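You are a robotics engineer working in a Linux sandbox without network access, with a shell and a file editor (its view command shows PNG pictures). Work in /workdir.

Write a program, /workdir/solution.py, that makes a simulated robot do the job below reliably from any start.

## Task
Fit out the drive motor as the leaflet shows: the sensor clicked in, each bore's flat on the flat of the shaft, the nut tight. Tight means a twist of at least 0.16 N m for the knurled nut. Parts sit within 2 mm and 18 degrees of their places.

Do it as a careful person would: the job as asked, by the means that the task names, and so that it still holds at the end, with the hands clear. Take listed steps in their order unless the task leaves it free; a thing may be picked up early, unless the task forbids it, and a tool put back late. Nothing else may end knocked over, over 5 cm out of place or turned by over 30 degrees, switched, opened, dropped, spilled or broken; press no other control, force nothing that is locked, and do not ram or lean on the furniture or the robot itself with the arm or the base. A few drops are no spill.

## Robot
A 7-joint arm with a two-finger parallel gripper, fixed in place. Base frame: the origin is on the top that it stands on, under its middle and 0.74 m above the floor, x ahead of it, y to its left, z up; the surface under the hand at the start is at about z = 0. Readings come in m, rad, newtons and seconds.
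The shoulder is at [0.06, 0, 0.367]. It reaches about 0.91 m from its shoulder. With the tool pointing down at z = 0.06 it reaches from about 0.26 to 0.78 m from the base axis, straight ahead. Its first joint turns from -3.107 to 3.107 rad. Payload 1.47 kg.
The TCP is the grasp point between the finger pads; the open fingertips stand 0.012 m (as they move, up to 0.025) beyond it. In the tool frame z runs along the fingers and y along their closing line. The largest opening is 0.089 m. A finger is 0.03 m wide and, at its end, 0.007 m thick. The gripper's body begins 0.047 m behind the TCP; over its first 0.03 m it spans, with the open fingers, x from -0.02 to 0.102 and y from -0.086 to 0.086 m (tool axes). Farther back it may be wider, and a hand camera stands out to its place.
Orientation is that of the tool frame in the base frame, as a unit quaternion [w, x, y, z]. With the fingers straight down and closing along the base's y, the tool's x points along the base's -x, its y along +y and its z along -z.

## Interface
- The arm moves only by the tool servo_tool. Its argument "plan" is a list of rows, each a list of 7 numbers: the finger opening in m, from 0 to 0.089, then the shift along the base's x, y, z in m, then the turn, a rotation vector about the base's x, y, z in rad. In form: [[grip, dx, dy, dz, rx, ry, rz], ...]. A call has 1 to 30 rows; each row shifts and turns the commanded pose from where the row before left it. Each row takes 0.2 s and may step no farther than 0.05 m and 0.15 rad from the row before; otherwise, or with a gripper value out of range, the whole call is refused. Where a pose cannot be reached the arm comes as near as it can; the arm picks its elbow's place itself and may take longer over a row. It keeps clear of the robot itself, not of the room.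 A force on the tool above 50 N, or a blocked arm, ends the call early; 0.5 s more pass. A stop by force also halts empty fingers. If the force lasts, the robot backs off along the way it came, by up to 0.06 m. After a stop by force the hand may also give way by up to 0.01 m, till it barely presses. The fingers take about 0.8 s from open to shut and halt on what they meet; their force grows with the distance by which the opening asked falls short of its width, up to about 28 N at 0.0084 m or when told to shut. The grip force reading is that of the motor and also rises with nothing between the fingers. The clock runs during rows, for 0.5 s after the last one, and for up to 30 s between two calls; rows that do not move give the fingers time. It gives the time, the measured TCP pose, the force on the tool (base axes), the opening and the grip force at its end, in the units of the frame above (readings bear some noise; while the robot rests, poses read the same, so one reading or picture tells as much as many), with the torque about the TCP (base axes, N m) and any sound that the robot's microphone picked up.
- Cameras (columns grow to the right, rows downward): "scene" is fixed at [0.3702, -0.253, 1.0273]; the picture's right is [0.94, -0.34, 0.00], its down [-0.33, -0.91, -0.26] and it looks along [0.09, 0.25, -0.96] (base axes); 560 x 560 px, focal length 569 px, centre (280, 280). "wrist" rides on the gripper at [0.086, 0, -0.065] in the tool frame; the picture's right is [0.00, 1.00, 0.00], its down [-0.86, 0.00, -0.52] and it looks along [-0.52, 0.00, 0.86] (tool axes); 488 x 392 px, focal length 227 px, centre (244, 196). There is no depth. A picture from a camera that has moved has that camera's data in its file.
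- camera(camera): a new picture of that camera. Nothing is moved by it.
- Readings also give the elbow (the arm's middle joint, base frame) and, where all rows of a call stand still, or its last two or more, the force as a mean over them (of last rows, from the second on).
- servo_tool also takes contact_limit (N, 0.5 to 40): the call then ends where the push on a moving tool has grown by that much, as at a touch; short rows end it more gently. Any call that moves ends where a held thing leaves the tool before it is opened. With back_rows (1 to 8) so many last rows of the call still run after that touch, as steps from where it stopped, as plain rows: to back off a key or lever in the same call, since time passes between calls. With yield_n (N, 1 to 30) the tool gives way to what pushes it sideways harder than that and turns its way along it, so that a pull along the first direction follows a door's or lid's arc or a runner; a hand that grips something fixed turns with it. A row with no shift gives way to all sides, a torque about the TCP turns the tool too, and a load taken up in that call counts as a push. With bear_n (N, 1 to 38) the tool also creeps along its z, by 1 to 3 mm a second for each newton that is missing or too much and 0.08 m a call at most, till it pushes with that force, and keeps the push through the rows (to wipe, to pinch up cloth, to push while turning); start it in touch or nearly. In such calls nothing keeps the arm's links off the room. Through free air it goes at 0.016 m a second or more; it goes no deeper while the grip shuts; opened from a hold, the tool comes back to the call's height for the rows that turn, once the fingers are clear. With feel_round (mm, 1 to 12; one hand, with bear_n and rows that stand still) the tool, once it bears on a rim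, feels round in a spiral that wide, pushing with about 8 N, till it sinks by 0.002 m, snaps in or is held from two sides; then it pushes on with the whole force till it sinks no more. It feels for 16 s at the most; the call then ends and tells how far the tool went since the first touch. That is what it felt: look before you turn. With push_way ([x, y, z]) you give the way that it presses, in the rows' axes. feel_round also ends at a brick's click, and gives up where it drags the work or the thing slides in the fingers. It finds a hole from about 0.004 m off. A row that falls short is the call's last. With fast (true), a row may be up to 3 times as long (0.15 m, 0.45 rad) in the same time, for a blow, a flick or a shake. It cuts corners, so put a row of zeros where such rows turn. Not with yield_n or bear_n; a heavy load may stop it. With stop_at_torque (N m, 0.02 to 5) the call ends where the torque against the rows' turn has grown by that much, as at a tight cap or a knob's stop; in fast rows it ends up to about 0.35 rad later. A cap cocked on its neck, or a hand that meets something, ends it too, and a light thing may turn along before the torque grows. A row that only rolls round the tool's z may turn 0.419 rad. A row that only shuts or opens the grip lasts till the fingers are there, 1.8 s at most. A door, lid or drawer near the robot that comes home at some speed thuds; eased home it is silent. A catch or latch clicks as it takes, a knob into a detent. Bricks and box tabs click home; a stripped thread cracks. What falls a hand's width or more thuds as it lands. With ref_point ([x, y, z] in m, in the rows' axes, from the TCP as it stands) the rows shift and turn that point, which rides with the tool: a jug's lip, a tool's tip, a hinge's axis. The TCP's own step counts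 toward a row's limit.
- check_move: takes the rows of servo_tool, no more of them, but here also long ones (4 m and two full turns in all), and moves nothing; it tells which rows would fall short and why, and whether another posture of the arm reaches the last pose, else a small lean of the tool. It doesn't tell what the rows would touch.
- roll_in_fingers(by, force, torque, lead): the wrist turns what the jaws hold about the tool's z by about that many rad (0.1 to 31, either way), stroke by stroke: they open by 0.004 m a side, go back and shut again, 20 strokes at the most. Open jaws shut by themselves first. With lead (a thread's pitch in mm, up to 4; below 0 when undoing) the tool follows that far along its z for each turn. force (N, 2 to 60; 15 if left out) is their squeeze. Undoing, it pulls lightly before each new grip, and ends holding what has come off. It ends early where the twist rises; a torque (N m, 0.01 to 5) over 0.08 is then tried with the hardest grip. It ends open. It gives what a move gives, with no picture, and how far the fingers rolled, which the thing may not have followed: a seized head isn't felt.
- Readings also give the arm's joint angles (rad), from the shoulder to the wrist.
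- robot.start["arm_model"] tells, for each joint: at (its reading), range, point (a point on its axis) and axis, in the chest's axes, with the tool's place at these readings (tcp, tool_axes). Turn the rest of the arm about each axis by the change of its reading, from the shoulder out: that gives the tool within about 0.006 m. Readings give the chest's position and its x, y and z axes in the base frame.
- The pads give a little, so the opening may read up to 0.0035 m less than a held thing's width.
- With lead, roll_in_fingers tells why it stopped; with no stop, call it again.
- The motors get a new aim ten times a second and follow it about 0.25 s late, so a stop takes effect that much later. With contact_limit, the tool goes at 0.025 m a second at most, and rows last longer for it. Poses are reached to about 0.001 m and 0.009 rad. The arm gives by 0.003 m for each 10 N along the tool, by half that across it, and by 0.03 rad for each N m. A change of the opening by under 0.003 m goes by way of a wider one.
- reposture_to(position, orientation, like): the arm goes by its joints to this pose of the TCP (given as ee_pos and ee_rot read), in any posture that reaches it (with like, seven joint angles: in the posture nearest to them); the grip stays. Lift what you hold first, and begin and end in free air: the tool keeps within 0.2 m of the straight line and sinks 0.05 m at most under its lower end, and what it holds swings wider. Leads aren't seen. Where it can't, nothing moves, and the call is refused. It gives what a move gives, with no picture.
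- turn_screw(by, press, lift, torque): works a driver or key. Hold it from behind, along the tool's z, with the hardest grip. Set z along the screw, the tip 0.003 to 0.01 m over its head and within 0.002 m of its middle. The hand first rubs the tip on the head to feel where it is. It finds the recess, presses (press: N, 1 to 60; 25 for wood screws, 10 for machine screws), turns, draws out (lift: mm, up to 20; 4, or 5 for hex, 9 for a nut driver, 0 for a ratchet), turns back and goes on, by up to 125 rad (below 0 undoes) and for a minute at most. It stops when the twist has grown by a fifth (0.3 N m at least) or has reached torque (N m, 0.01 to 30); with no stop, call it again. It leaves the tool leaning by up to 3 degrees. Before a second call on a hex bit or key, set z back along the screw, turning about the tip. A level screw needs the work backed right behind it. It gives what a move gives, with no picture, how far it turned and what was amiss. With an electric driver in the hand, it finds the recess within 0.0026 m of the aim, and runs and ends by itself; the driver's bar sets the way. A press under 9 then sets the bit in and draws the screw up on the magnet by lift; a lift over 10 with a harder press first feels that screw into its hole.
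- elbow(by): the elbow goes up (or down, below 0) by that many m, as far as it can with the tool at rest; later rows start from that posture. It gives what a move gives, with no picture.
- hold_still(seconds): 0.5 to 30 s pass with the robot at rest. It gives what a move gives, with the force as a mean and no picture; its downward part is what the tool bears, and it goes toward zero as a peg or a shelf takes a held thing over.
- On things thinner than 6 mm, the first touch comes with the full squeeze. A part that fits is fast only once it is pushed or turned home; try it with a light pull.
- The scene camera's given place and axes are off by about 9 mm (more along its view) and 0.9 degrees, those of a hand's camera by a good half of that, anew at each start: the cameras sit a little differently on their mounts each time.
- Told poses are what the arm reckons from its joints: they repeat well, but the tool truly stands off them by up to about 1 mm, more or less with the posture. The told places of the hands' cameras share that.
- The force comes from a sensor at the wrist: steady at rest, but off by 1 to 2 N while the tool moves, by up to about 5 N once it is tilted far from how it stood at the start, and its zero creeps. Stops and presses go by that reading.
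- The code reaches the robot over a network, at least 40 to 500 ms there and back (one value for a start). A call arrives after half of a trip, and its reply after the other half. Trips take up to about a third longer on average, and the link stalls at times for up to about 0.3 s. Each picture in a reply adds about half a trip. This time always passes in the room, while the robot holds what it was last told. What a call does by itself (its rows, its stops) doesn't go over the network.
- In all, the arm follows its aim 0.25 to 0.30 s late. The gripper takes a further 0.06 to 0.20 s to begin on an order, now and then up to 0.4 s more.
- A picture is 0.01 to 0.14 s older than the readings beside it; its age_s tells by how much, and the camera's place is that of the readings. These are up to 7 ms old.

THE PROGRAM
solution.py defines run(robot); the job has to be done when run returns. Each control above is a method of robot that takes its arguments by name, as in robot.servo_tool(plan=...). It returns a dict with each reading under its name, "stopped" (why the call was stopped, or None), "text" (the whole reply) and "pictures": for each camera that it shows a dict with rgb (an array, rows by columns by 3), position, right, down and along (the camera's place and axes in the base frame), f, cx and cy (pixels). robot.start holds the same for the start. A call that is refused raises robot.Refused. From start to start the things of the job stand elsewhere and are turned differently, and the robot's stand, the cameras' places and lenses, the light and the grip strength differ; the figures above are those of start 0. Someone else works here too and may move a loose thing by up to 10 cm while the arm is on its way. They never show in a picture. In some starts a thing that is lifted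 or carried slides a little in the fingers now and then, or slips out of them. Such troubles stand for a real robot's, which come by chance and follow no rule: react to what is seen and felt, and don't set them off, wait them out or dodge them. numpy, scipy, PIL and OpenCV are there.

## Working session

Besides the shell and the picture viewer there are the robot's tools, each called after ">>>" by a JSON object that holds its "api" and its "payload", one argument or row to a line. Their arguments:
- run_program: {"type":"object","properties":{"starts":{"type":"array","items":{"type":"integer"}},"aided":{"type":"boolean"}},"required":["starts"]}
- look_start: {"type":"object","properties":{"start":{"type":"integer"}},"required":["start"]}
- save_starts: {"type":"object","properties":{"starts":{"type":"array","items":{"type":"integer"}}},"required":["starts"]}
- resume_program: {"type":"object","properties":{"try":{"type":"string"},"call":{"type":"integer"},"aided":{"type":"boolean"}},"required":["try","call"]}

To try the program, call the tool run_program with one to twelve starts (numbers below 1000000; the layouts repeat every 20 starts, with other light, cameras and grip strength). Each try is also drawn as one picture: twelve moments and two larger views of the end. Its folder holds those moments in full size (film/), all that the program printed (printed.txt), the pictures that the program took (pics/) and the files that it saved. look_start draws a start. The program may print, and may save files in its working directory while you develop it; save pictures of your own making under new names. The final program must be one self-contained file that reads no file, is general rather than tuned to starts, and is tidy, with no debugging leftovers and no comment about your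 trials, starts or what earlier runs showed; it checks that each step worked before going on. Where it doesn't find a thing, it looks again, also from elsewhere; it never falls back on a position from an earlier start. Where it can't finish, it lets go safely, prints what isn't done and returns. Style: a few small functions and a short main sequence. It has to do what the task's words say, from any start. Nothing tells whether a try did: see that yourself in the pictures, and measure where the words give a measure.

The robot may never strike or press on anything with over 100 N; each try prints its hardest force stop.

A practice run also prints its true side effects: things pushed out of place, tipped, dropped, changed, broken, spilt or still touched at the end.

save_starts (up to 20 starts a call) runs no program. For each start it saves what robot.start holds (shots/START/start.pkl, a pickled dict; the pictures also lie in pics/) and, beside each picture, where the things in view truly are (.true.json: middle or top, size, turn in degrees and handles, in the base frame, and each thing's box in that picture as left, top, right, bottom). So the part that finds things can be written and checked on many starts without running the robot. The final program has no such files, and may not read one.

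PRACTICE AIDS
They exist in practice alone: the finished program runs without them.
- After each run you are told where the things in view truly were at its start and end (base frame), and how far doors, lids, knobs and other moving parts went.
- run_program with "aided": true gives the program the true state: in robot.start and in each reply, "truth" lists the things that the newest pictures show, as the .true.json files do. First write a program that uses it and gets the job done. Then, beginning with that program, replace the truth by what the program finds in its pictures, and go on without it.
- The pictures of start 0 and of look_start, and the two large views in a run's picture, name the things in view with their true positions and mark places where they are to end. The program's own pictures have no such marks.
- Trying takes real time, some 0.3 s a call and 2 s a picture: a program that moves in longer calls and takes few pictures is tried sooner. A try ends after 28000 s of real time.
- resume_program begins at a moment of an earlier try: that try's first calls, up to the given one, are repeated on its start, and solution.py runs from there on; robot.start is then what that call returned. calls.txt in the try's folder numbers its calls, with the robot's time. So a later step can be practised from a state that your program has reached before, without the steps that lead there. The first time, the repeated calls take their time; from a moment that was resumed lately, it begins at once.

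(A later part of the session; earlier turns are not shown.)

```bash
cd /workdir; cat dev/p5_job.py
```

```text
# ---- The job

CARRY_Z = 0.215
CHECK_Z = 0.235
THREAD_Z = 0.183
TRIES = 12


def seat_of(part, motor):
    return np.r_[placed(np.array([SOCKET_X * (part is SENSOR), 0, part.seat]), motor), motor[3]]


def locate(hand, room, part, place, least):
    """Come to hover over a part that is thought to be at a place; gives its pose and the grasp, or None."""
    yaw = hand.yaw + bearing(place) - bearing(hand.position)
    shape, pose, quality, views = part._replace(half=()), np.r_[place[:3], yaw], 0.0, []
    for loyalty in (0.004, 0.01, 0.02, 0.1, 0.1, 0.1):
        grasp = plan_grasp(room, shape, pose, yaw, loyalty)
        if grasp is None:
            return None
        hover, yaw = grasp.position - HOVER * tool_axes(grasp.yaw, grasp.lean)[:, 2], grasp.yaw
        if views and np.linalg.norm(hover - hand.position) < 0.015 and abs(wrap(yaw - hand.yaw)) < 0.3:
            return pose, grasp._replace(direct=grasp.direct and quality > (0.3 if part is WASHER else 0.45))
        hand.open_for(grasp.width)
        if not hand.travel(hover, yaw, grasp.lean):
            say(hand, 'travel failed')  # dbg
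            room.blocked.append(grasp)
            hand.wait_over(room.motor)
            continue
        views.append(hand.look())
        shape, pose, quality = recognise(views, part, pose)
        shape = shape._replace(turn=QUARTER_TURN) if room.nut_inverted else shape
        compare(hand, shape, pose, quality)  # dbg
        if quality < least:
            return None
        if part in (SPACER, PULLEY, NUT) and not shape.turn and quality < 0.65 and len(views) < 3:
            yaw += np.copysign(np.pi / 2, wrap(bearing(pose) - yaw))  # it may be lying end on: look from the side
    return None


def pick(hand, room, part, place, least):
    """Grip a part where it lies; gives its pose and the grasp, or None."""
    for _ in range(3):
        found = locate(hand, room, part, place, least)
        if found is None:
            return None
        place, grasp = found
        down = HOVER * tool_axes(grasp.yaw, grasp.lean)[:, 2]
        if hand.go(grasp.position - 0.8 * down, grasp.yaw, grasp.lean):
            hand.go(grasp.position, grasp.yaw, grasp.lean, step=0.005, contact_limit=5)
        short = np.linalg.norm(grasp.position - hand.position)
        if short < 0.006 and hand.take(grasp.width):
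            say(hand, 'gripped')  # dbg
            room.forget(place)
            return place, grasp._replace(direct=grasp.direct and short < 0.003)
        say(hand, 'no grip')  # dbg
        hand.look()  # dbg
        hand.open_for(grasp.width)
        hand.send([], rest=3)
        hand.shift(-down)
        if short < 0.006:
            return None
        room.blocked.append(grasp)
    return None


def search(hand, room, part, last):
    """Places to try for a part, each with the least quality of fit that confirms it, looking ever further."""
    if last is not None:
        yield last, 0.22
    for _ in range(2):
        room.survey(hand)
        log('   note', hand.seen.get(part.name), room.changes)  # dbg
        yield from ((place, 0.22) for place in room.guesses(part))
        strays = room.unclaimed(part, room.changes)
        yield from ((place, 0.38) for place in strays)
        for centre in [*strays, room.motor] + [last] * (last is not None):
            yield from ((place, 0.45) for place in room.comb(hand, part, centre))


def set_aside(hand, room, grasp):
    """Put the held part down on open table, where it can be taken in a better grip; gives that place."""
    goal = plan_set_down(room, grasp, hand.position)
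    if abs(grasp.lean) > 0.35:
        hand.shift(-HOVER * hand.axes[:, 2])
    if goal is not None:
        hand.travel(goal.position + UP * 0.045, goal.yaw, goal.lean)
    say(hand, 'carried')  # dbg
    on_edge = grasp.turn_to == FLIP[1]
    place = room.grounded(hand.position + 0.018 * hand.axes[:, 2] - 0.05 * on_edge * heading(hand.yaw))
    log('   aside', place)  # dbg
    put_down(hand, on_edge)
    return place


def put_down(hand, on_edge=False):
    """Lower what is held till it rests, let go and draw back; a part on its edge is drawn over as the fingers open."""
    if hand.holds():
        hand.shift(UP * (hand_depth(hand.width, hand.lean) - hand.position[2] - 0.005), step=0.004, contact_limit=4)
        say(hand, 'set down')  # dbg
        hand.look()  # dbg
        if on_edge:
            hand.open_for(hand.width)
            hand.shift(-DRAG * heading(hand.yaw), step=0.016, shut=2)
        else:
            hand.let_go()
        hand.look()  # dbg
        hand.shift(0.02 * UP - 0.04 * hand.axes[:, 2])


class Held:
    """A part in the fingers. Its pose is followed in the pictures of the hand camera, which rides along."""

    def __init__(self, hand, part, pose, lean):
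        self.hand, self.part, self.lean, self.turn = hand, part, lean, pose[3] - hand.yaw
        self.fit(hand.look(), pose, level(0.003))

    def fit(self, view, guess, *searches):
        """Of several searches, a later one counts only if it fits clearly better."""
        self.view, best = view, -1.0
        for pose, quality in (fit_part(view, self.part, guess, search) for search in searches):
            if quality > best + 0.08:
                self.pose, best = pose, quality
        compare(self.hand, self.part, self.pose, best)  # dbg
        self.offset = (self.hand.position - self.pose[:3]) @ rot(UP * self.hand.yaw)

    def hand_pose(self, goal):
        """The pose of the hand that puts the part's foot at a goal."""
        yaw = goal[3] - self.turn
        return goal[:3] + rot(UP * yaw) @ self.offset, yaw, self.lean

    def carry(self, goal):
        """Bring the part to a goal and see whether it has slid down or aside; False if it did not get there."""
        done = self.hand.travel(*self.hand_pose(goal), CARRY_Z + self.offset[2])
        say(self.hand, 'carried')  # dbg
        if not done or not self.hand.holds():
            return False
        view = self.hand.look()
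        foot = view.eye + view.axes @ self.view.axes.T @ (self.pose[:3] - self.view.eye)
        compare(self.hand, self.part, np.r_[foot, self.hand.yaw + self.turn], -1)  # dbg
        self.fit(view, np.r_[foot, self.hand.yaw + self.turn], plumb(-0.012, 0.002), level(0.009))
        return True


def lower(hand, held):
    """Lower the held part toward its seat, feeling for the way where it catches; True once it is down."""
    part, down = held.part, held.part.entry + held.offset[2]
    lowest = 0.0 if part is SENSOR else STUD_Z - PALM
    aim = max(down - (0.005 if part is NUT else 0.002), lowest)
    hand.shift(UP * min(aim - hand.position[2], 0), step=0.004, contact_limit=9)
    say(hand, 'down %.4f' % down)  # dbg
    for turn in (0.0, 0.0, 0.12, -0.24, None):
        if hand.snapped if part is SENSOR else hand.position[2] < max(down, lowest) + 0.0025:
            return True
        if turn is None or not hand.holds():
            return False
        hand.shift(UP * 0.001, turn * (part.keyed or part is SENSOR))
        hand.send([], rest=3, bear_n=10 if part is SENSOR else 5, feel_round=4, push_way=[0, 0, -1])
        say(hand, 'felt')  # dbg


def tighten(hand):
    """Run the nut down; True once the twist has reached the torque asked for."""
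    for _ in range(5):
        hand.note(hand.robot.roll_in_fingers(by=20, lead=1.25, torque=0.25))
        say(hand, 'rolled')  # dbg
        if "torque asked for" in str(hand.reply["stopped"]):
            return True
    return False


def fit_on(hand, room, held):
    """Put the held part on the motor; True if it was felt to go home."""
    part, goal = held.part, seat_of(held.part, room.motor)
    goal[2] = SOCKET_Z + 0.014 if part is SENSOR else CARRY_Z
    if part is SENSOR:
        goal[3] += np.pi * round(held.turn / np.pi)
    elif not part.keyed:
        goal[3] = bearing(goal) + held.turn
    if apart(held.pose, goal) > 0.004 and not held.carry(goal):
        return False
    log('   off goal', (held.pose[:3] - goal[:3]) * 1000, np.degrees(wrap(held.pose[3] - goal[3])))  # dbg
    hand.go(*held.hand_pose(np.r_[goal[:2], held.pose[2], goal[3]]))
    if not lower(hand, held):
        return False
    hand.look()  # dbg
    room.nut_inverted = part is NUT and hand.position[2] - held.offset[2] < THREAD_Z
    if room.nut_inverted:
        return False
    done = part is not NUT or tighten(hand)
    hand.let_go()
    say(hand, 'released')  # dbg
    hand.rise(CHECK_Z)
    return done


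def see_on_motor(hand, room, part, felt):
    """Look for a part on its seat or caught above it; gives its pose or None."""
    seat, shape = seat_of(part, room.motor), part._replace(shaft=STUD_Z + 0.001 - part.seat - part.height)
    for turn in (None, 0.0, 0.8, -0.8)[not felt:]:
        if turn is not None:
            hand.opening = OPEN
            hand.travel(np.r_[seat[:2], CHECK_Z], bearing(seat) + turn)
        view = hand.look()
        for search in (plumb(-0.002, 0.002, 0.0003), plumb(0.002, STUD_Z + 0.002 - part.seat, 0.001)):
            pose, quality = fit_part(view, shape, seat, search)
            compare(hand, part, pose, quality)  # dbg
            if quality > 0.47 and pose[2] > part.seat - 0.004 and has_colour(view, part, pose):
                return pose
    return None


def mount_part(hand, room, part):
    """Fetch a part and fit it, starting over from wherever it ends up; True once it is seated."""
    place = next(iter(room.guesses(part)), None)
    for attempt in range(TRIES):
        hand.part = part.name  # dbg
        log(part.name, attempt)  # dbg
        hand.wait_over(room.motor if place is None else place)
        found = next(filter(None, (pick(hand, room, part, *spot) for spot in search(hand, room, part, place))), None)
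        if found is None:
            return False
        place, grasp = found
        room.nut_inverted &= not grasp.turn_to
        if meddle(hand, room, part, grasp): continue  # dbg
        felt = grasp.direct and fit_on(hand, room, Held(hand, part, place, grasp.lean))
        if hand.holds():
            place = set_aside(hand, room, grasp)
            continue
        if part is SENSOR and hand.snapped:
            return True
        seen = see_on_motor(hand, room, part, felt)
        if seen is not None and seen[2] < part.seat + 0.006 and (felt or part not in (SENSOR, NUT)):
            room.add(part)
            return True
        place = place if seen is None else seen
    return False


def fit_out(hand, left):
    """Fit the parts in their order, striking each off the list once it is seated."""
    motor = find_motor(hand)
    if motor is None:
        print("The motor was not found.")
        return
    room = Room(motor)
    room.survey(hand)
    while left and mount_part(hand, room, left[0]):
        left.pop(0)


def run(robot):
    hand, left = Hand(robot), list(PARTS)
    try:
        fit_out(hand, left)
    except robot.Refused as refusal:
        print("A move was refused:", refusal)
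    put_down(hand)
    hand.rise(0.33)
    print("Not fitted: " + ", ".join(part.name for part in left) if left else "All parts are on and the nut is tight.")
```

```bash
cd /workdir; cat dev/p2_hand.py dev/p4_room.py
```

```text
# ---- Moving the hand

OPEN = 0.089
SPARE = 0.014
TIP, OPEN_TIP, PALM = 0.025, 0.012, 0.045
TRAVEL_Z, SWING_Z = 0.27, 0.36
MAX_ROLL = 2.8


def bearing(point):
    return np.arctan2(point[1] - SHOULDER[1], point[0] - SHOULDER[0])


def tool_axes(yaw, lean=0.0):
    """Fingers down with the camera on the side of yaw; lean tips the fingers toward that side."""
    return rot(UP * yaw) @ rot([0, -lean, 0]) @ np.diag([1.0, -1.0, -1.0])


class Hand:
    """Moves the tool and keeps the last reply. A move gives True if nothing stopped it."""

    def __init__(self, robot):
        self.robot, self.opening, self.width, self.mount = robot, OPEN, 0.0, np.zeros(6)
        self.snapped, self.inner = False, 0.33
        self.note(robot.start)

    def note(self, reply):
        self.reply, self.position, self.joints = reply, np.array(reply["ee_pos"]), reply["joint angles"]
        self.axes = Rotation.from_quat(np.roll(reply["ee_rot"], -1)).as_matrix()
        self.yaw, self.lean = np.arctan2(self.axes[0, 1], -self.axes[1, 1]), np.arcsin(self.axes[2, 0])
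        self.snapped |= "snap" in str(reply.get("heard"))
        if "arm was blocked" in str(reply.get("stopped")):
            self.inner = min(self.inner + 0.03, 0.42)
        return not reply.get("stopped") and "out of reach" not in reply["text"]

    def send(self, steps, rest=0, shut=0, **options):
        """Run steps, the first shut of them with the grip shut, and then rest rows that stand still."""
        steps = [*steps, *np.zeros((rest, 6))]
        plan = [np.r_[self.opening * (k >= shut), step].tolist() for k, step in enumerate(steps)]
        return all(self.note(self.robot.servo_tool(plan=plan[first:first + 30], **options))
                   for first in range(0, len(plan), 30))

    def shift(self, way, turn=0.0, step=0.04, **options):
        count = int(max(np.linalg.norm(way) / step, abs(turn) / 0.13)) + 1
        return self.send([np.r_[way, UP * turn] / count] * count, **options)

    def over(self, point, z):
        """The nearest point at a height that is in easy reach and keeps the elbow from swinging out behind."""
        reach = np.clip(apart(point, SHOULDER), self.inner, 0.66)
        return np.r_[SHOULDER[:2], z] + reach * heading(bearing(point))

    def way_up(self, point, height):
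        """Corners of the way from a point up to a height: straight up and then, near the base, outward."""
        top = self.over(point, max(height, point[2]))
        z = np.interp(apart(point, SHOULDER), (self.inner - 0.09, self.inner), (0.155, top[2]))
        return [np.r_[point[:2], z], top] if point[2] < z < top[2] else [top]

    def rise(self, height):
        return all(self.shift(corner - self.position) for corner in self.way_up(self.position, height))

    def go(self, position, yaw, lean=0.0, step=0.04, **options):
        """Go straight to a pose, turning the way that keeps the last joint in its range; a long turn begins first."""
        turn, tip, way = wrap(yaw - self.yaw), lean - self.lean, position - self.position
        roll = self.joints[6] + wrap(bearing(position) - bearing(self.position)) - turn
        turn += 2 * np.pi * np.sign(roll) * (abs(roll) > 3.3 and abs(turn) > 0.4)
        shifts = int(np.linalg.norm(way) / step) + 1
        count = max(shifts, int(np.hypot(turn, tip) / 0.12) + 1)
        stages = [tool_axes(self.yaw + turn * k, self.lean + tip * k) for k in np.arange(1, count + 1) / count]
        turns = [Rotation.from_matrix(new @ old.T).as_rotvec() for old, new in zip([self.axes] + stages, stages)]
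        return self.send([np.r_[way / shifts * (k >= count - shifts), turns[k]] for k in range(count)], **options)

    def travel(self, position, yaw, lean=0.0, height=TRAVEL_Z):
        """Go up, across at a height that clears the motor (upright, if a lean is steep), and down to a pose."""
        steepest = max(abs(lean), abs(self.lean))
        down = self.way_up(position, height + 0.05 * steepest)[::-1]
        return (self.rise(height + 0.05 * steepest)
                and (steepest < 0.35 or self.go(self.position, self.yaw) and self.go(down[0], yaw))
                and all(self.go(corner, yaw, lean) for corner in down if np.linalg.norm(corner - position) > 0.01)
                and self.go(position, yaw, lean, rest=2))

    def swing(self, position, yaw):
        """Go through free air to an upright pose with the elbow up and the wrist unwound."""
        like = [bearing(position), 0, 0, 2.0, 0, 1.1, wrap(bearing(position) - yaw)]
        try:
            return self.note(self.robot.reposture_to(
                position=[float(v) for v in position], like=[float(v) for v in like],
                orientation=np.roll(Rotation.from_matrix(tool_axes(yaw)).as_quat(), 1).tolist()))
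        except self.robot.Refused:
            return self.go(position, yaw)

    def wait_over(self, place):
        """Come to rest high over a place, by the joints: along straight lines the elbow drifts out sideways."""
        self.rise(SWING_Z)
        roll = np.clip(wrap(bearing(self.position) - self.yaw), -2.6, 2.6)
        self.swing(self.over(place, SWING_Z), bearing(place) - roll)

    def open_for(self, width):
        self.opening = min(width + SPARE, OPEN)

    def take(self, width):
        self.opening, self.width = 0.0, width
        return self.send([], rest=3) and self.holds()

    def holds(self):
        return self.opening == 0 and abs(self.reply["grip_width"] - self.width) < 0.003

    def let_go(self):
        """Ease any sideways strain, then open."""
        self.send([], rest=3, yield_n=3)
        self.open_for(self.width)
        self.send([], rest=3)

    def look(self, camera="wrist"):
        picture = self.robot.camera(camera=camera)["pictures"][camera]
        return View(picture, self.mount if camera == "wrist" else np.zeros(6))

    def look_round(self, place, heights, back=0.0):
        """Pictures from all sides over a place, one for each height; back draws the camera in over it."""
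        self.opening, views = OPEN, []
        rolls = np.copysign(np.pi, self.joints[6]) * (1 - (2 * np.arange(len(heights)) + 1) / len(heights))
        for yaw, z in zip(bearing(place) - rolls, heights):
            self.go(self.over(place[:3] - back * heading(yaw), z), yaw, rest=2)
            views.append(self.look())
        return views


def find_motor(hand):
    """Find the motor and, by looking at it from all sides, the hand camera's true mount."""
    for way in (None, 0.0, -0.8, 0.8, -0.4, 0.4):
        hand.rise(0.40)
        if way is not None:
            hand.swing(SHOULDER + 0.38 * heading(np.array(way)) + UP * 0.05, way + 2.6 * np.sign(way + 0.1))
        guess, score = max(map(spot_motor, (hand.look("scene"), hand.look())), key=lambda spot: spot[1])
        log('spot', guess, score)  # dbg
        if score < 0.25 or not 0.2 < apart(guess, SHOULDER) < 0.65:
            continue
        hand.swing(hand.over(guess, SWING_Z), bearing(guess))
        guess, score = spot_motor(hand.look(), guess, 0.16)
        log('spot2', guess, score)  # dbg
        if score < 0.25:
            continue
        motor, mount, quality = fit_motor(hand.look_round(guess, (0.28, 0.225, 0.28, 0.225)), guess)
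        log('motor', motor, mount, quality)  # dbg
        if quality > 0.5:
            hand.mount = mount
            return motor
    return None


# ---- The table top and room for the hand

STAND = np.array([0.0, 0.043, 0.0, 0.0])
STAND_HALF, STAND_FOOT, STAND_UNDER, STAND_Z = (0.137, 0.174), (0.1, 0.19), 0.075, 0.102
NO_TARGET = SHOULDER * [1, 1, 0]
REACH = 0.215, 0.70
SLOPE = 1.4
HOVER, DRAG = 0.05, 0.09
LEANS = 0.0, 0.1, -0.1, 0.2, -0.2, 0.3, -0.3, -0.4, 0.5, 0.7, 0.9, 1.05


def disc_gap(points, place, radius, top):
    return np.maximum(apart(points, place) - radius, points[..., 2] - top)


def box_gap(points, pose, half, top):
    local = (points - pose[:3]) @ rot(UP * pose[3])
    return np.maximum((abs(local[..., :2]) - half).max(-1), points[..., 2] - top)


def best_places(places, scores, least, count=2):
    """The places of the highest peaks."""
    peaks = (scores == maximum_filter(scores, 21)) & (scores > least)
    return list(places[peaks][np.argsort(-scores[peaks])[:count]])


class Room:
    """The motor and what stands round it: small things as discs, bulky ones such as the leaflet as slopes."""

    def __init__(self, motor):
        self.motor, self.things, self.changes, self.blocked, self.nut_inverted = motor, [], [], [], False
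        self.floor, self.depth, self.bare_at_first = grid(motor, 0.7, 0.005), None, None
        socket, terminals = placed(np.array([[SOCKET_X, 0, 0], [0, 0.043, 0]]), motor)
        self.stack = [(motor, FACE_R + 0.002, FACE_Z), (motor, 0.006, STUD_Z),
                      (socket, 0.013, 0.108), (terminals, 0.028, 0.05)]
        self.decks = [(FACE_R, FACE_Z)]

    def add(self, part):
        """Note a part that now sits on the shaft."""
        self.stack.append((self.motor, part.rim, part.seat + part.height))
        self.decks.append((part.rim, part.seat + part.deck))

    def grounded(self, places):
        """The places, each at the height of what it would rest on."""
        z = (PLATE_Z + 0.001) * (box_gap(places, self.motor, PLATE_HALF, np.inf) < 0)
        for radius, deck in self.decks:
            z = np.where(apart(places, self.motor) < radius, deck, z)
        return places * [1, 1, 0] + UP * z[..., None]

    def survey(self, hand):
        """Look outward all round from above the motor, and note where bare table has since been covered."""
        hand.wait_over(self.motor)
        views = hand.look_round(self.motor, [SWING_Z] * 6, back=0.1)
        self.things = [thing for view in views for thing in spot_things(view)]
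        known = [box_gap(self.floor, self.motor, PLATE_HALF, 1) < 0.01,
                 box_gap(self.floor, STAND, STAND_HALF, 1) < 0.03]
        bare = np.any([view.bare(self.floor) for view in views] + known, 0)
        depth = distance_to(bare, 0.005)
        self.depth = np.where(depth > 0.05, depth, 0.05 - distance_to(depth > 0.05, 0.005))
        if self.bare_at_first is None:
            self.bare_at_first = bare
        near = (apart(self.floor, SHOULDER) < 0.8) & (apart(self.floor, self.motor) < 0.55)
        covered = self.bare_at_first & ~bare & near
        self.changes = best_places(self.floor, cv2.GaussianBlur(covered.astype(np.float32), (0, 0), 2), 0.3)

    def forget(self, place):
        self.things = [thing for thing in self.things if apart(thing.place, place) > 0.015]

    def sightings(self, part):
        """The places of all things seen, those most like a part first."""
        places = []
        for thing in sorted(self.things, key=lambda thing: -thing.likeness[part]):
            if all(apart(thing.place, place) > 0.012 for place in places):
                places.append(thing.place)
        return places

    def likeness(self, part, place):
        return max(thing.likeness[part] for thing in self.things if apart(thing.place, place) <= 0.012)

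    def unclaimed(self, part, places):
        """The places that are left when each later part is given the thing that suits it."""
        parts, seen = PARTS[PARTS.index(part):], self.sightings(part)
        likeness = np.array([[self.likeness(other, place) for place in seen] for other in parts])
        pairs = zip(*linear_sum_assignment(-np.log(likeness + 0.005)))
        taken = [seen[j] for i, j in pairs if i > 0 and likeness[i, j] > 0.02]
        return [self.grounded(place) for place in places if all(apart(place, other) > 0.012 for other in taken)]

    def guesses(self, part):
        """Where things like this part were seen, likeliest first."""
        places = self.unclaimed(part, [place for place in self.sightings(part) if self.likeness(part, place) > 0.005])
        log('   guess', *places[:3])  # dbg
        heights = (WASHER_STAND, 0.0) if part is WASHER else (0.0,)
        return [np.maximum(place, [-np.inf, -np.inf, z]) for place in places[:3] for z in heights]

    def comb(self, hand, part, centre):
        """Look closely round a place for a part that the survey missed; the likeliest places first."""
        hand.wait_over(centre)
        views = hand.look_round(centre, [TRAVEL_Z] * 4)
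        places = self.grounded(grid(centre, 0.13, 0.001))
        signs = np.sort([signs_of(view, part, places) for view in views], 0)[-2:].mean(0)
        for place in [self.motor, self.stack[2][0]] + [thing.place for thing in self.things]:
            signs[apart(places, place) < 0.016] = 0
        log('   comb', centre[:2], *best_places(places, signs, 0.6), signs.max().round(2))  # dbg
        return best_places(places, signs, 0.6)

    def gap(self, points, target, under=True):
        """How far each point is from all that rises round the target; under allows the stand's overhang."""
        cells = np.clip(np.round((points - self.floor[0, 0]) / 0.005).astype(int), 0, len(self.floor) - 1)
        depth = self.depth[cells[..., 0], cells[..., 1]]
        loose = [(thing.place, thing.radius, 0.024) for thing in self.things if apart(thing.place, target) > 0.018]
        overhead = STAND_UNDER - points[..., 2] if under else -1.0
        gaps = [np.maximum(-depth, (points[..., 2] - SLOPE * depth) / np.hypot(1, SLOPE)),
                np.maximum(box_gap(points, STAND, STAND_HALF, STAND_Z), overhead),
                box_gap(points, STAND, STAND_FOOT, STAND_Z)]
        gaps += [box_gap(points, self.motor, PLATE_HALF, PLATE_Z + 0.004)] * int(target[2] < PLATE_Z)
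        gaps += [disc_gap(points, *disc) for disc in self.stack + loose if disc[2] > target[2] + 0.004]
        return np.min(gaps, 0)

    def free_places(self, near):
        """Open spots near the motor and in easy reach, the best first."""
        room = sum(np.minimum(self.gap(self.floor + UP * z, NO_TARGET), most) for z, most in ((0, 0.07), (0.09, 0.12)))
        easy = (abs(apart(self.floor, SHOULDER) - 0.46) < 0.15) & (apart(self.floor, self.motor) < 0.3)
        return best_places(self.floor, easy * (room - 0.1 * apart(self.floor, near)), 0.02, 6)


def hand_points(opening):
    """Points on the hand's outside in the tool frame: fingers, links, body, the box on it, camera and wrist."""
    half = opening / 2
    boxes = [((-0.015, 0.015), (half, half + 0.009), (0.0, TIP)),
             ((-0.015, 0.015), (half, half + 0.016), (-0.02, 0.007)),
             ((-0.018, 0.018), (half, half + 0.054), (-0.07, -0.047, -0.025)),
             ((-0.038, 0.038), (0, 0.056), (-0.12, -0.07)),
             ((-0.058, -0.03), (0, 0.028), (-0.11, -0.07)),
             ((0.02, 0.106), (0, 0.018), (-0.1, -0.047)),
             ((-0.045, 0.045), (0, 0.056), (-0.3, -0.23, -0.17))]
    points = np.vstack([np.stack(np.meshgrid(np.linspace(*x, 6), np.linspace(*y, 4), z), -1).reshape(-1, 3)
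                        for x, y, z in boxes])
    return np.vstack([points, points * [1, -1, 1]])


def hand_depth(opening, lean):
    """How far the hand reaches down under the TCP."""
    return -(hand_points(opening) @ tool_axes(0.0, lean)[2]).min()


# direct: the part can go onto the motor in this grip; turn_to: the lean at which to put it down to turn it over.
Grasp = namedtuple("Grasp", "position yaw lean width direct turn_to")


def clearest(room, target, options):
    """Of pairs of a grasp and its cost, the grasp in reach that does best for cost and room, or None."""
    best, least = None, np.inf
    for grasp, cost in sorted(options, key=lambda option: option[1]):
        axes = tool_axes(grasp.yaw, grasp.lean)
        wrist = grasp.position - 0.27 * axes[:, 2]
        stud = (room.motor[:3] + UP * STUD_Z - grasp.position) @ axes
        reached = REACH[0] < apart(wrist, SHOULDER) < REACH[1] and abs(wrap(bearing(wrist) - grasp.yaw)) < MAX_ROLL
        if cost > least or not reached or (abs(stud[0]) < 0.026 and abs(stud[1]) < 0.09 and stud[2] < -PALM):
            continue
        points = grasp.position + hand_points(grasp.width + SPARE) @ axes.T
        gap = min(room.gap(points, target).min(), room.gap(points - HOVER * axes[:, 2], target, under=False).min())
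        if grasp.lean == FLIP[1]:
            gap = min(gap, room.gap(points - DRAG * heading(grasp.yaw), target).min())
        cost += max(0.015 - gap, 0) + (gap < 0.002) + sum(
            apart(grasp.position, old.position) < 0.02 and abs(wrap(grasp.yaw - old.yaw)) < 0.5 for old in room.blocked)
        if gap > -0.004 and cost < least:
            best, least = grasp, cost
            best_gap = gap  # dbg
    log('   plan', best and (best.position, np.round(best[1:4], 3), *map(bool, best[4:]), round(float(best_gap), 4)))  # dbg
    return best


def finger_place(part, pose, axes, slant, width):
    """Where the TCP goes so that fingers at a slant to the part reach well down it but keep off the ground."""
    length = np.interp(width, (0.03, 0.06, OPEN), (TIP, 0.021, OPEN_TIP))
    slope = abs(np.sin(slant)) + 1e-9
    foot = max(pose[2] + part.tip, pose[2] * (abs(pose[2] - WASHER_STAND) > 0.001) + 0.001)
    from_corner = min(0.015, 0.4 * (pose[2] + part.height - foot) / slope)
    return (np.r_[pose[:2], foot + from_corner * slope]
            + np.sign(slant) * (0.015 - from_corner) * axes[:, 0] - length * axes[:, 2])


def plan_grasp(room, part, pose, near_yaw, loyalty):
    """The clearest way to take a part, or None; loyalty is the cost of turning away from near_yaw."""
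    options = []
    for lean in {*LEANS, *part.turn[:1]}:
        for turn in np.arange(4) * np.pi / 2 if part.half else near_yaw - pose[3] + np.arange(48) * np.pi / 24:
            yaw, across = pose[3] + turn, bool(part.half) and abs(np.sin(turn)) > 0.5
            width = 2 * (part.half[not across] if part.half else part.hub)
            roll_there = abs(wrap(bearing(room.motor) - room.motor[3] - turn)) * part.keyed
            direct = not (part.turn or part.tilt or across) and abs(lean) <= part.lean and roll_there < MAX_ROLL
            turn_to = part.turn[1] if part.turn[:1] == (lean,) and not across else None
            slant = lean + part.tilt * np.cos(turn)
            cost = (0.04 * (not direct and not turn_to) + 0.04 * abs(slant) + 0.1 * abs(part.tilt * np.sin(turn))
                    + loyalty * min(abs(wrap(yaw - near_yaw)), 0.5)
                    + 0.002 * max(abs(wrap(bearing(pose) - yaw)), roll_there, 1.5))
            position = finger_place(part, pose, tool_axes(yaw, lean), slant, width)
            options.append((Grasp(position, yaw, lean, width, direct, turn_to), cost))
    return clearest(room, pose, options)


def plan_set_down(room, grasp, near):
    """The clearest way to put down on open table what is held in a grasp, or None."""
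    lean, options = grasp.turn_to or grasp.lean, []
    for rank, place in enumerate(room.free_places(near)):
        for roll in np.linspace(-2.6, 2.6, 27):
            yaw = bearing(place) - roll
            position = np.r_[place[:2] - TIP * tool_axes(yaw, lean)[:2, 2], hand_depth(grasp.width, lean)]
            cost = 0.005 * abs(abs(roll) - 1.7 if lean > 0.45 else wrap(yaw - grasp.yaw)) + 0.003 * rank
            options.append((grasp._replace(position=position, yaw=yaw, lean=lean), cost))
    return clearest(room, NO_TARGET, options)
```

```bash
cd /workdir; cat dev/p1_vision.py dev/p3_parts.py
```

```text
"""Fit out the drive motor in the leaflet's order: sensor, spacer, disc, fan, flywheel, pulley, washer, nut.

The motor and each part are found by fitting their outlines to the hand camera's pictures. A part is
measured again in the fingers, lowered by feel and checked on its seat before the next one is fetched.
"""
from collections import namedtuple
from functools import cached_property
from itertools import product

import cv2
import numpy as np
from scipy.ndimage import maximum_filter
from scipy.optimize import least_squares, linear_sum_assignment
from scipy.spatial.transform import Rotation

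# ---- Geometry, pictures and the motor's shape

UP = np.array([0.0, 0.0, 1.0])
SHOULDER = np.array([0.06, 0.0, 0.367])
PLATE_HALF, PLATE_Z = 0.070, 0.007
FACE_R, FACE_Z = 0.041, 0.085
SOCKET_X, SOCKET_HALF, SOCKET_Z = 0.031, (0.0082, 0.0102), 0.094
STUD_R, SHAFT_Z, STUD_Z = 0.0039, 0.172, 0.194
CELL = 0.002
MOUNT_SPREAD = np.array([0.008] * 3 + [0.004] * 3)


def rot(vector):
    return Rotation.from_rotvec(vector).as_matrix()


def wrap(angle):
    return (angle + np.pi) % (2 * np.pi) - np.pi


def heading(angle):
    return np.stack([np.cos(angle), np.sin(angle), 0 * angle], -1)


def apart(place, other):
    return np.linalg.norm(place[..., :2] - other[:2], axis=-1)


def distance_to(mask, step):
    return step * cv2.distanceTransform((~mask).astype(np.uint8), cv2.DIST_L2, cv2.DIST_MASK_PRECISE)


def grid(centre, half, step, z=0.0):
    ticks = np.arange(-round(half / step), round(half / step) + 1) * step
    x, y = np.meshgrid(centre[0] + ticks, centre[1] + ticks, indexing="ij")
    return np.stack([x, y, np.full_like(x, z)], -1)


class View:
    """A picture and its camera; mount corrects the told camera pose (turn, shift)."""

    def __init__(self, picture, mount=np.zeros(6)):
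        self.picture = picture
        self.rgb = np.asarray(picture["rgb"], np.float32)
        self.logs = np.log(self.rgb + 12)
        self.set_mount(mount)

    def set_mount(self, mount):
        told = np.array([self.picture[k] for k in ("right", "down", "along")], float).T
        self.axes = told @ rot(mount[:3])
        self.eye = np.asarray(self.picture["position"], float) + told @ mount[3:]

    @cached_property
    def tone(self):
        """Each pixel's tones relative to the table near it, and as a fourth number whether it is table."""
        tone = tones(cv2.GaussianBlur(self.rgb, (0, 0), 0.7), table_colour(self)).astype(np.float32)
        weight = bare_table(tone, 0.06)
        table = cv2.GaussianBlur(tone * weight[..., None], (0, 0), 15)
        tone -= table / (cv2.GaussianBlur(weight, (0, 0), 15)[..., None] + 0.01)
        return np.dstack([tone, bare_table(tone, 0.085)])

    def bare(self, points):
        return self.read(self.project(points), self.tone)[..., 3] > 0.5

    def project(self, points):
        local = (points - self.eye) @ self.axes
        scale = self.picture["f"] / np.maximum(local[..., 2:], 1e-3)
        return local[..., :2] * scale + [self.picture["cx"] - 0.5, self.picture["cy"] - 0.5]

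    def read(self, pixels, image=None):
        """Colours at the pixels; NaN outside the picture."""
        shape = pixels.shape[:-1]
        where = np.clip(pixels, -9, 9999).reshape(-1, shape[-1], 2).astype(np.float32)
        found = cv2.remap(self.rgb if image is None else image, where, None, cv2.INTER_CUBIC,
                          borderMode=cv2.BORDER_CONSTANT, borderValue=(np.nan,) * 4)
        return found.reshape(*shape, -1)

    def colours(self, points):
        return self.read(self.project(points))

    def trace(self, outline):
        """Pixels of an outline and the unit normals to it."""
        pixels = self.project(outline)
        run = pixels[..., 1, :] - pixels[..., 0, :]
        run /= np.linalg.norm(run, axis=-1, keepdims=True) + 1e-12
        return pixels[..., 0, :], run[..., ::-1] * [1, -1]

    def contrast(self, outline):
        """How clearly the picture shows an edge at each point of an outline (0 to 1)."""
        pixels, normals = self.trace(outline)
        step = self.read(pixels + normals, self.logs) - self.read(pixels - normals, self.logs)
        return np.nan_to_num(np.tanh(np.linalg.norm(step, axis=-1) / 0.35))

    def edges(self, outline, reach):
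        """The strongest edge within reach of each outline point: pixel, normal, whether there is one."""
        pixels, normals = self.trace(outline)
        ticks = np.arange(-reach - 1, reach + 1.1, 0.25)
        profile = self.read(pixels[:, None] + normals[:, None] * ticks[:, None])
        slope = np.nan_to_num(np.linalg.norm(profile[:, 6:] - profile[:, :-6], axis=-1))
        peak = slope.argmax(1)
        inner, rows = np.clip(peak, 1, slope.shape[1] - 2), np.arange(len(peak))
        left, top, right = (slope[rows, inner + k] for k in (-1, 0, 1))
        offset = ticks[inner + 3] + 0.125 * (left - right) / np.minimum(left + right - 2 * top, -1e-3)
        found = (peak == inner) & (top > 4 + 0.08 * np.nan_to_num(profile).mean((1, 2)))
        return pixels + normals * offset[:, None], normals, found


def ring(radius, z, count=40):
    """An outline is an array of points, each paired with a close neighbour along the edge."""
    angles = np.linspace(0, 2 * np.pi, count, endpoint=False)[:, None] + [0, 1e-3]
    return radius * heading(angles) + UP * z


def line(start, end, count=8):
    shares = np.linspace(0.15, 0.85, count)[:, None, None] + np.array([[0], [1e-3]])
    return np.asarray(start) * (1 - shares) + np.asarray(end) * shares


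def box_outline(centre_x, half, low, high, eye, lid=False):
    """The silhouette of an upright box; with lid, the near edges of its top too."""
    corners = np.array([[1, -1, 0], [1, 1, 0], [-1, 1, 0], [-1, -1, 0]]) * [*half, 0] + [centre_x, 0, 0]
    faces = [np.cross(corners[i] - corners[i - 1], UP) @ (eye - corners[i]) > 0 for i in range(4)]
    lines = []
    for i, corner in enumerate(corners):
        for z in [low] + [high] * lid if faces[i] else [high]:
            lines.append(line(corners[i - 1] + UP * z, corner + UP * z))
        if faces[i] != faces[(i + 1) % 4]:
            lines.append(line(corner + UP * low, corner + UP * high))
    return np.vstack(lines)


def placed(outline, pose):
    """A pose is x, y, z and yaw; a fifth number is a tilt toward the yaw."""
    return outline @ (rot(UP * pose[3]) @ rot([0, sum(pose[4:]), 0])).T + pose[:3]


def seen_from(view, pose):
    """The camera's place in a thing's own frame."""
    return (view.eye - pose[:3]) @ rot(UP * pose[3])


def snap(views, outlines, pose, spread, reaches, mount=None):
    """Fit a pose (and with mount, the camera's mount too) so that outlines lie on the pictures' edges.

    spread is the doubt in each number. Returns them fitted, and the share of points on an edge.
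    """
    prior = values = np.r_[pose, [] if mount is None else mount]
    size = len(pose)

    def misses(values):
        if mount is not None:
            for view in views:
                view.set_mount(values[size:])
        return np.concatenate([((view.project(placed(outline[:, 0], values[:size])) - pixels) * normals).sum(1)[found]
                               for view, outline, (pixels, normals, found) in zip(views, outlines, edges)])

    def cost(steps):
        return np.r_[np.arcsinh(misses(prior + steps * spread) / 0.3), steps]

    for reach in reaches:
        edges = [view.edges(placed(outline, values[:size]), reach) for view, outline in zip(views, outlines)]
        values = prior + spread * least_squares(cost, (values - prior) / spread, loss="soft_l1", f_scale=2).x
        good = (abs(misses(values)) < 0.7).sum()
    return values, good / sum(map(len, outlines))


def table_colour(view):
    """The colour of the tan top, the yellowest that fills much of a picture; it serves as white balance."""
    seen = cv2.blur(view.rgb, (5, 5))[::4, ::4].reshape(-1, 3) + 1
    seen = seen[seen[:, 1] >= 0.5 * np.percentile(seen[:, 1], 80)]
    paleness = np.log(seen[:, 2] / seen[:, :2].sum(1))
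    warm = paleness < np.percentile(paleness, 20) + 0.1
    return np.median(seen[paleness <= np.median(paleness[warm])], 0)


def tones(colours, table):
    """Log brightness, blueness and redness, all relative to the table."""
    r, g, b = np.moveaxis(np.log((np.maximum(colours, 0) + 4) / (table + 4)), -1, 0)
    return np.stack([(r + g + b) / 3, b - (r + g) / 2, r - g], -1)


def bare_table(tone, most_blue):
    """1 on large patches of the table's tone, else 0."""
    light, blue, red = np.moveaxis(tone, -1, 0)
    alike = (light > -0.9) & (blue > -0.28) & (blue < most_blue) & (abs(red) < 0.14)
    _, labels, stats, _ = cv2.connectedComponentsWithStats(alike.astype(np.uint8), connectivity=4)
    return (alike & (stats[labels, cv2.CC_STAT_AREA] > 2000)).astype(np.float32)


def spot_motor(view, centre=(0.3, 0.0), half=0.8):
    """Best place for a pale disc over a dark green plate, and how well it matches (0 to 1)."""
    table, step = table_colour(view), 0.004
    floor = grid(centre, half, step, PLATE_Z)
    light, blue, red = np.moveaxis(tones(view.colours(floor), table), -1, 0)
    green = (light < -0.3) & (blue > 0.1) & (red < -0.15)
    light, blue, red = np.moveaxis(tones(view.colours(floor + UP * (FACE_Z - PLATE_Z)), table), -1, 0)
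    pale = (light > -0.25) & (blue > 0.13) & (abs(red + 0.09) < 0.07)
    radius = np.linalg.norm(grid([0, 0], 0.072, step), axis=-1)

    def share(mask, ring):
        return cv2.filter2D(mask.astype(np.float32), -1, ring.astype(np.float32) / ring.sum())

    score = share(green, (radius > 0.05) & (radius < 0.068)) * share(pale, radius < 0.038)
    best = np.unravel_index(score.argmax(), score.shape)
    return floor[best] * [1, 1, 0], float(score[best])


def unhidden(outline, eye, radius, low, high):
    """The points of an outline that an upright cylinder on the origin does not hide."""
    for z in np.arange(low, high, 0.005):
        points = outline[:, 0]
        passing = points + (eye - points) * (z - points[:, 2:]) / (eye[2] - points[:, 2:])
        outline = outline[(points[:, 2] > z) | (np.hypot(passing[:, 0], passing[:, 1]) > radius)]
    return outline


def motor_outline(eye):
    side = np.arctan2(eye[1], eye[0]) + np.array([1, -1]) * np.arccos(STUD_R / np.hypot(*eye[:2]))
    stud = [line(p + UP * SHAFT_Z, p + UP * STUD_Z, 14) for p in STUD_R * heading(side)]
    plate = box_outline(0, (PLATE_HALF, PLATE_HALF), 0.001, PLATE_Z, eye)
    outline = np.vstack([plate[abs(plate[:, 0, 2] - plate[:, 1, 2]) < 1e-9], ring(FACE_R, FACE_Z, 48),
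                         box_outline(SOCKET_X, SOCKET_HALF, FACE_Z, SOCKET_Z, eye)])
    outline = unhidden(unhidden(outline, eye, FACE_R + 0.002, 0.01, FACE_Z), eye, 0.008, 0.1, STUD_Z)
    return np.vstack([outline, *stud, ring(0.003, STUD_Z, 12)])


def fit_motor(views, guess):
    """Motor pose, camera mount and quality of fit, from views taken all round the shaft."""
    centres = []
    for view in views:
        shifts = grid(guess, 0.024, 0.001).reshape(-1, 3)
        centres.append(shifts[view.contrast(ring(FACE_R, FACE_Z) + shifts[:, None, None]).mean(1).argmax()])
    marks = [view.project(centre + UP * FACE_Z) for view, centre in zip(views, centres)]

    def misses(values):
        for view in views:
            view.set_mount(values[2:])
        seen = [view.project(np.r_[values[:2], FACE_Z]) for view in views]
        return np.r_[np.ravel(seen) - np.ravel(marks), values[2:] / MOUNT_SPREAD]

    values = least_squares(misses, np.r_[np.mean(centres, 0)[:2], np.zeros(6)], loss="soft_l1", x_scale=0.001).x

    def support(yaw):
        pose = np.r_[values[:2], 0, yaw]
        rim = box_outline(SOCKET_X, np.subtract(SOCKET_HALF, 0.001), SOCKET_Z, SOCKET_Z, np.array([SOCKET_X, 0, 1]))
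        return sum(view.contrast(placed(motor_outline(seen_from(view, pose)), pose)).mean()
                   - 0.3 * np.nanmean(view.read(view.project(placed(rim[:, 0], pose)), view.logs)) for view in views)

    pose = np.r_[values[:2], 0, max(np.radians(np.arange(0, 360, 2)), key=support)]
    outlines = [motor_outline(seen_from(view, pose)) for view in views]
    spread = np.r_[0.01, 0.01, 1e-4, 0.1, MOUNT_SPREAD]
    values, quality = snap(views, outlines, pose, spread, (4, 3, 2, 1.5), values[2:])
    return values[:4], values[4:], quality


# ---- The parts and how they look

# rim, deck: outer radius and its height; hub: gripped radius; tip: fingertips over the part's foot;
# lean: most that the hand may lean while fitting it; entry, seat: height of its foot on the motor
# once lowered and at the end; tone: its look against the table; half: half length and width, if it
# is not round from above; turn: if it has fallen over, the hand's leans from and to that turn it;
# tilt: how far it is tipped, if it leans on something; shaft: the length of shaft that rises out of it.
Part = namedtuple("Part", "name rim deck hub height bore keyed tip lean entry seat tone half turn tilt shaft",
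                  defaults=((), (), 0.0, 0.0))
SENSOR, SPACER, DISC, FAN, FLYWHEEL, PULLEY, WASHER, NUT = PARTS = (
    Part("speed sensor", 0.0095, 0.023, 0.008, 0.023, 0, False, 0.012, 0.0, 0.085, 0.085, (-0.54, -0.38, 0.86),
         half=(0.006, 0.008)),
    Part("shaft spacer", 0.0098, 0.010, 0.0098, 0.010, 0.006, False, 0.002, 0.1, 0.088, 0.088, (-0.05, 0.2, -0.08)),
    Part("magnet disc", 0.0211, 0.003, 0.0118, 0.013, 0.006, True, 0.0055, 0.1, 0.098, 0.098, (-0.54, 0.89, -0.41)),
    Part("cooling fan", 0.039, 0.002, 0.0118, 0.020, 0.006, True, 0.013, 0.1, 0.111, 0.111, (0.23, 0.2, -0.07)),
    Part("iron flywheel", 0.0435, 0.013, 0.0148, 0.024, 0.006, True, 0.0155, 0.1, 0.131, 0.131, (0.1, 0.26, -0.1)),
    Part("belt pulley", 0.0148, 0.020, 0.0148, 0.020, 0.006, True, 0.004, 0.1, 0.155, 0.155, (-0.1, -0.61, 0.11)),
    Part("thrust washer", 0.0128, 0.004, 0.0128, 0.004, 0.0041, False, -0.002, 0.3, 0.177, 0.175, (-1.2, 0.23, -0.11)),
    Part("knurled nut", 0.0146, 0.014, 0.0146, 0.014, 0.0039, False, 0.002, 0.0, 0.186, 0.1795, (0.28, 0.23, -0.1)))
WHEELS = DISC, FAN, FLYWHEEL
FLAT_Y, DOT_Z, WASHER_STAND = -0.0046, 0.015, 0.012
QUARTER_TURN, FLIP = (-0.4, 1.05), (-0.55, 1.1)
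Thing = namedtuple("Thing", "place radius likeness")


def spot_things(view):
    """Small things that stand on bare table, each with its likeness (0 to 1) to every part."""
    floor = grid(view.eye, 0.56, CELL, 0.01)
    tone, bare = view.read(view.project(floor), view.tone)[..., :3], view.bare(floor)
    depth = distance_to(bare, CELL)
    smooth, things = cv2.GaussianBlur(depth, (0, 0), 1.5), []
    for i, j in np.argwhere((smooth == maximum_filter(smooth, 7)) & (depth > 0.004) & (depth < 0.06)):
        near = np.s_[max(i - 40, 0):i + 41, max(j - 40, 0):j + 41]
        away = apart(floor[near], floor[i, j])
        radius = depth[near][away < 1.5 * CELL].max()
        free = bare[near][(away > radius + 0.004) & (away < radius + 0.012)].mean()
        colour = np.median(tone[near][away < 0.9 * radius], 0)
        misfits = [np.r_[(colour - part.tone) / [0.35, 0.1, 0.1] / (1 + abs(np.array(part.tone))),
                         (radius - part.rim - 0.0005) / 0.0025, (1 - free) / 0.25] for part in PARTS]
        likeness = np.exp(-0.5 * (np.array(misfits) ** 2).sum(1))
        if likeness.max() > 0.01 and np.isfinite(tone[near][away < radius + 0.004]).all():
            things.append(Thing(floor[i, j] * [1, 1, 0], radius, dict(zip(PARTS, likeness))))
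    return things


def signs_of(view, part, places):
    """How much a picture speaks for the part (0 to 1) at each place of a grid, on any ground."""
    if part is SENSOR:
        red = view.read(view.project(places + UP * 0.008), view.tone)[..., 2] > 0.5
        return cv2.GaussianBlur(red.astype(np.float32), (0, 0), 4)
    outline = part_outline(part, view.eye)[::2]
    return np.array([view.contrast(outline + row[:, None, None]).mean(1) for row in places])


def part_outline(part, eye):
    if not part.bore:
        return box_outline(0, part.half, 0, part.height, eye, lid=True)
    if part.half:
        near = np.copysign(part.half[0], eye[0])
        ends = np.vstack([ring(part.hub, near, 32), ring(part.bore, near, 16), ring(part.hub, -near, 32)[3:14]])
        return np.roll(ends, 1, -1) + UP * part.hub
    bore = ring(part.bore, part.height, 32)
    if part.keyed:
        bore[..., 1] = np.maximum(bore[..., 1], FLAT_Y)
    rim = [ring(part.rim, part.deck, 32)] if part.rim > part.hub else []
    outline = np.vstack([ring(part.hub, part.height, 32), bore, *rim])
    if part.shaft:
        foot = ring(part.rim, 0, 32)
        outline = np.vstack([outline, foot[foot[:, 0] @ eye > 0.2 * part.rim * np.hypot(*eye[:2])]])
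    return unhidden(outline, eye, part.bore - 0.0002, part.height, part.height + part.shaft)


def find_flat(view, part, pose):
    """The yaw at which the paint mark and the bore's flat show best, and how clear that mark is."""
    yaws = np.radians(np.arange(360))

    def logs(xs, ys):
        spots = np.array([[x, y, part.height] for x in xs for y in ys])
        points = np.array([placed(spots, np.r_[pose[:3], yaw]) for yaw in yaws])
        return view.read(view.project(points), view.logs).mean(1)

    along = (-0.007, -0.008, -0.009, -0.010)
    mark, left, right = (logs(xs, along) for xs in ((-0.0006, 0, 0.0006), (-0.003,), (0.003,)))
    ridge = np.sqrt(np.maximum(((mark - left) * (mark - right)).sum(1), 0))
    flat = logs((-0.002, -0.001, 0.001, 0.002), (-0.0051,)).mean(1)
    best = np.nan_to_num(ridge + 0.5 * flat).argmax()
    return yaws[best], ridge[best]


def level(reach):
    """A search over a level surface: the shifts to try, and the doubt in each number of a pose."""
    return grid([0, 0], reach, 0.0007).reshape(-1, 3), np.array([0.003, 0.003, 1e-6, 1e-4])


def plumb(low, high, play=1e-6):
    """The same for a search up and down."""
    return np.arange(low, high, 0.0005)[:, None] * UP, np.array([play, play, 0.003, 1e-4])


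def fit_part(view, part, guess, search, turns=(0.0,)):
    """A part's pose (foot and yaw) near a guess, and the quality of the fit (0 to 1)."""
    shifts, spread = search
    poses = [guess + [0, 0, 0, turn] for turn in turns]
    scores = [view.contrast(placed(part_outline(part, seen_from(view, pose)), pose) + shifts[:, None, None]).mean(1)
              for pose in poses]
    turn, shift = np.unravel_index(np.argmax(scores), np.shape(scores))
    pose, spread = poses[turn] + np.r_[shifts[shift], 0], spread + [0, 0, 0, 0.2 * (len(turns) > 1)]
    for reaches in ((2,), (1.5, 1.5)):
        pose, quality = snap([view], [part_outline(part, seen_from(view, pose))], pose, spread, reaches)
    return pose, quality


def has_colour(view, part, pose):
    top = placed(ring((part.bore + part.hub) / 2, part.height)[:, 0], pose)
    return (abs(np.median(tones(view.colours(top), table_colour(view)), 0) - part.tone) < [1.0, 0.42, 0.42]).all()


def fallen_shapes(part):
    """The shapes that a part may have after a fall: hub down, or on its side."""
    if part in WHEELS:
        return [part._replace(hub=part.rim, keyed=False, tip=0.002, turn=FLIP)]
    if part is WASHER:
        return []
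    sizes = [part.half, part.half[::-1]] if part is SENSOR else [(part.hub, part.hub)]
    return [part._replace(half=(part.height / 2, y), height=2 * z, keyed=False, tip=0.001, turn=QUARTER_TURN)
            for y, z in sizes]


def fit_leaning(view, part, guess):
    """The shape, pose and quality of fit of a wide part that is propped up on something near a guess."""
    outline = part_outline(part._replace(keyed=False), view.eye) - UP * part.height
    tops, fits = grid(guess, 0.022, 0.001, guess[2] + part.height).reshape(-1, 3), []
    for tilt, yaw in product((0.25, 0.55), np.arange(8) * np.pi / 4):
        pose = np.array([0, 0, part.rim * np.sin(tilt), yaw, tilt])
        pose[:3] += tops[view.contrast(placed(outline[:64], pose) + tops[:, None, None]).mean(1).argmax()]
        pose, quality = snap([view], [outline], pose, np.array([0.005, 0.005, 0.005, 0.5, 0.15]), (7, 4, 2, 1.5))
        sight = view.eye - pose[:3]
        facing = (placed(UP, pose) - pose[:3]) @ sight > 0.5 * np.linalg.norm(sight)
        fits.append((pose, quality * (facing and 0.1 < abs(pose[4]) < 0.8)))
    (x, y, top, yaw, tilt), quality = max(fits, key=lambda fit: fit[1])
    shape = part._replace(height=top - guess[2], tip=top - guess[2] - part.height + part.tip, turn=(), tilt=tilt)
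    return shape, np.array([x, y, guess[2], yaw]), quality


def upside_down(view, part, pose):
    """Whether the sensor's dot is at its low end, or the pulley's paint mark is missing."""
    if part is SENSOR:
        x = np.copysign(part.half[0], seen_from(view, pose)[0])
        high, low = view.colours(placed(np.array([[x, 0, DOT_Z], [x, 0, part.height - DOT_Z]]), pose))[:, 0]
        return low < 0.65 * high
    return part is PULLEY and find_flat(view, part, pose)[1] < 0.2


def recognise(views, part, guess):
    """The shape of a part as it rests near a guess, and its pose and quality of fit in the last view."""
    def fit(shape, reach):
        turns = np.arange(-1.5, 1.6, 0.1) if shape.half else (0.0,)
        pose, quality = fit_part(views[-1], shape, guess, level(reach), turns)
        for _ in range(2 * shape.keyed):
            pose[3] = find_flat(views[-1], shape, pose)[0]
            pose, quality = fit_part(views[-1], shape, pose, level(0.001))
        return shape, pose, quality

    def support(found):
        shape, pose, quality = found
        return quality - 0.1 * bool(shape.turn) + sum(fit_part(v, shape, pose, level(0.003))[1] for v in views[:-1])

    fits = [fit(part, 0.014)]
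    if fits[0][2] < 0.7:
        fits += [fit(shape, 0.022) for shape in (part, *fallen_shapes(part))]
    shape, pose, quality = max(fits, key=support)
    if quality < 0.65 and part in WHEELS:
        for leaning in (fit_leaning(views[-1], rough, guess) for rough in (part, *fallen_shapes(part))):
            if leaning[2] > max(0.7, quality + 0.1):
                return leaning
    return shape._replace(turn=QUARTER_TURN) if upside_down(views[-1], shape, pose) else shape, pose, quality
```

```bash
cd /workdir; python3 dev/events.py runs/049_* | sed 's/\[array[^|]*\])\]//g' | cut -c1-220 | head -60; cat dev/build.sh
```

```text
049_start145 flywheel0 askew180 aside | flywheel1 q0.31
cd /workdir; cat dev/p1_vision.py dev/p3_parts.py dev/p2_hand.py dev/p4_room.py dev/p5_job.py dev/dbg.py | sed "s/@DROP@/${1:-0}/" > solution.py; python3 -c "import ast;ast.parse(open('solution.py').read())"; wc -l solution.py
```

```bash
cd /workdir; grep -n "flywheel" runs/049_start145/printed.txt | cut -c1-200 | head -30; tail -15 runs/049_start145/printed.txt | cut -c1-250; grep -n -i "reach" runs/048_start171/printed.txt | cut -c1-400 | head
```

```text
kinds xxxx-xxx
Not fitted: speed sensor, shaft spacer, magnet disc, cooling fan, belt pulley, thrust washer, knurled nut
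```

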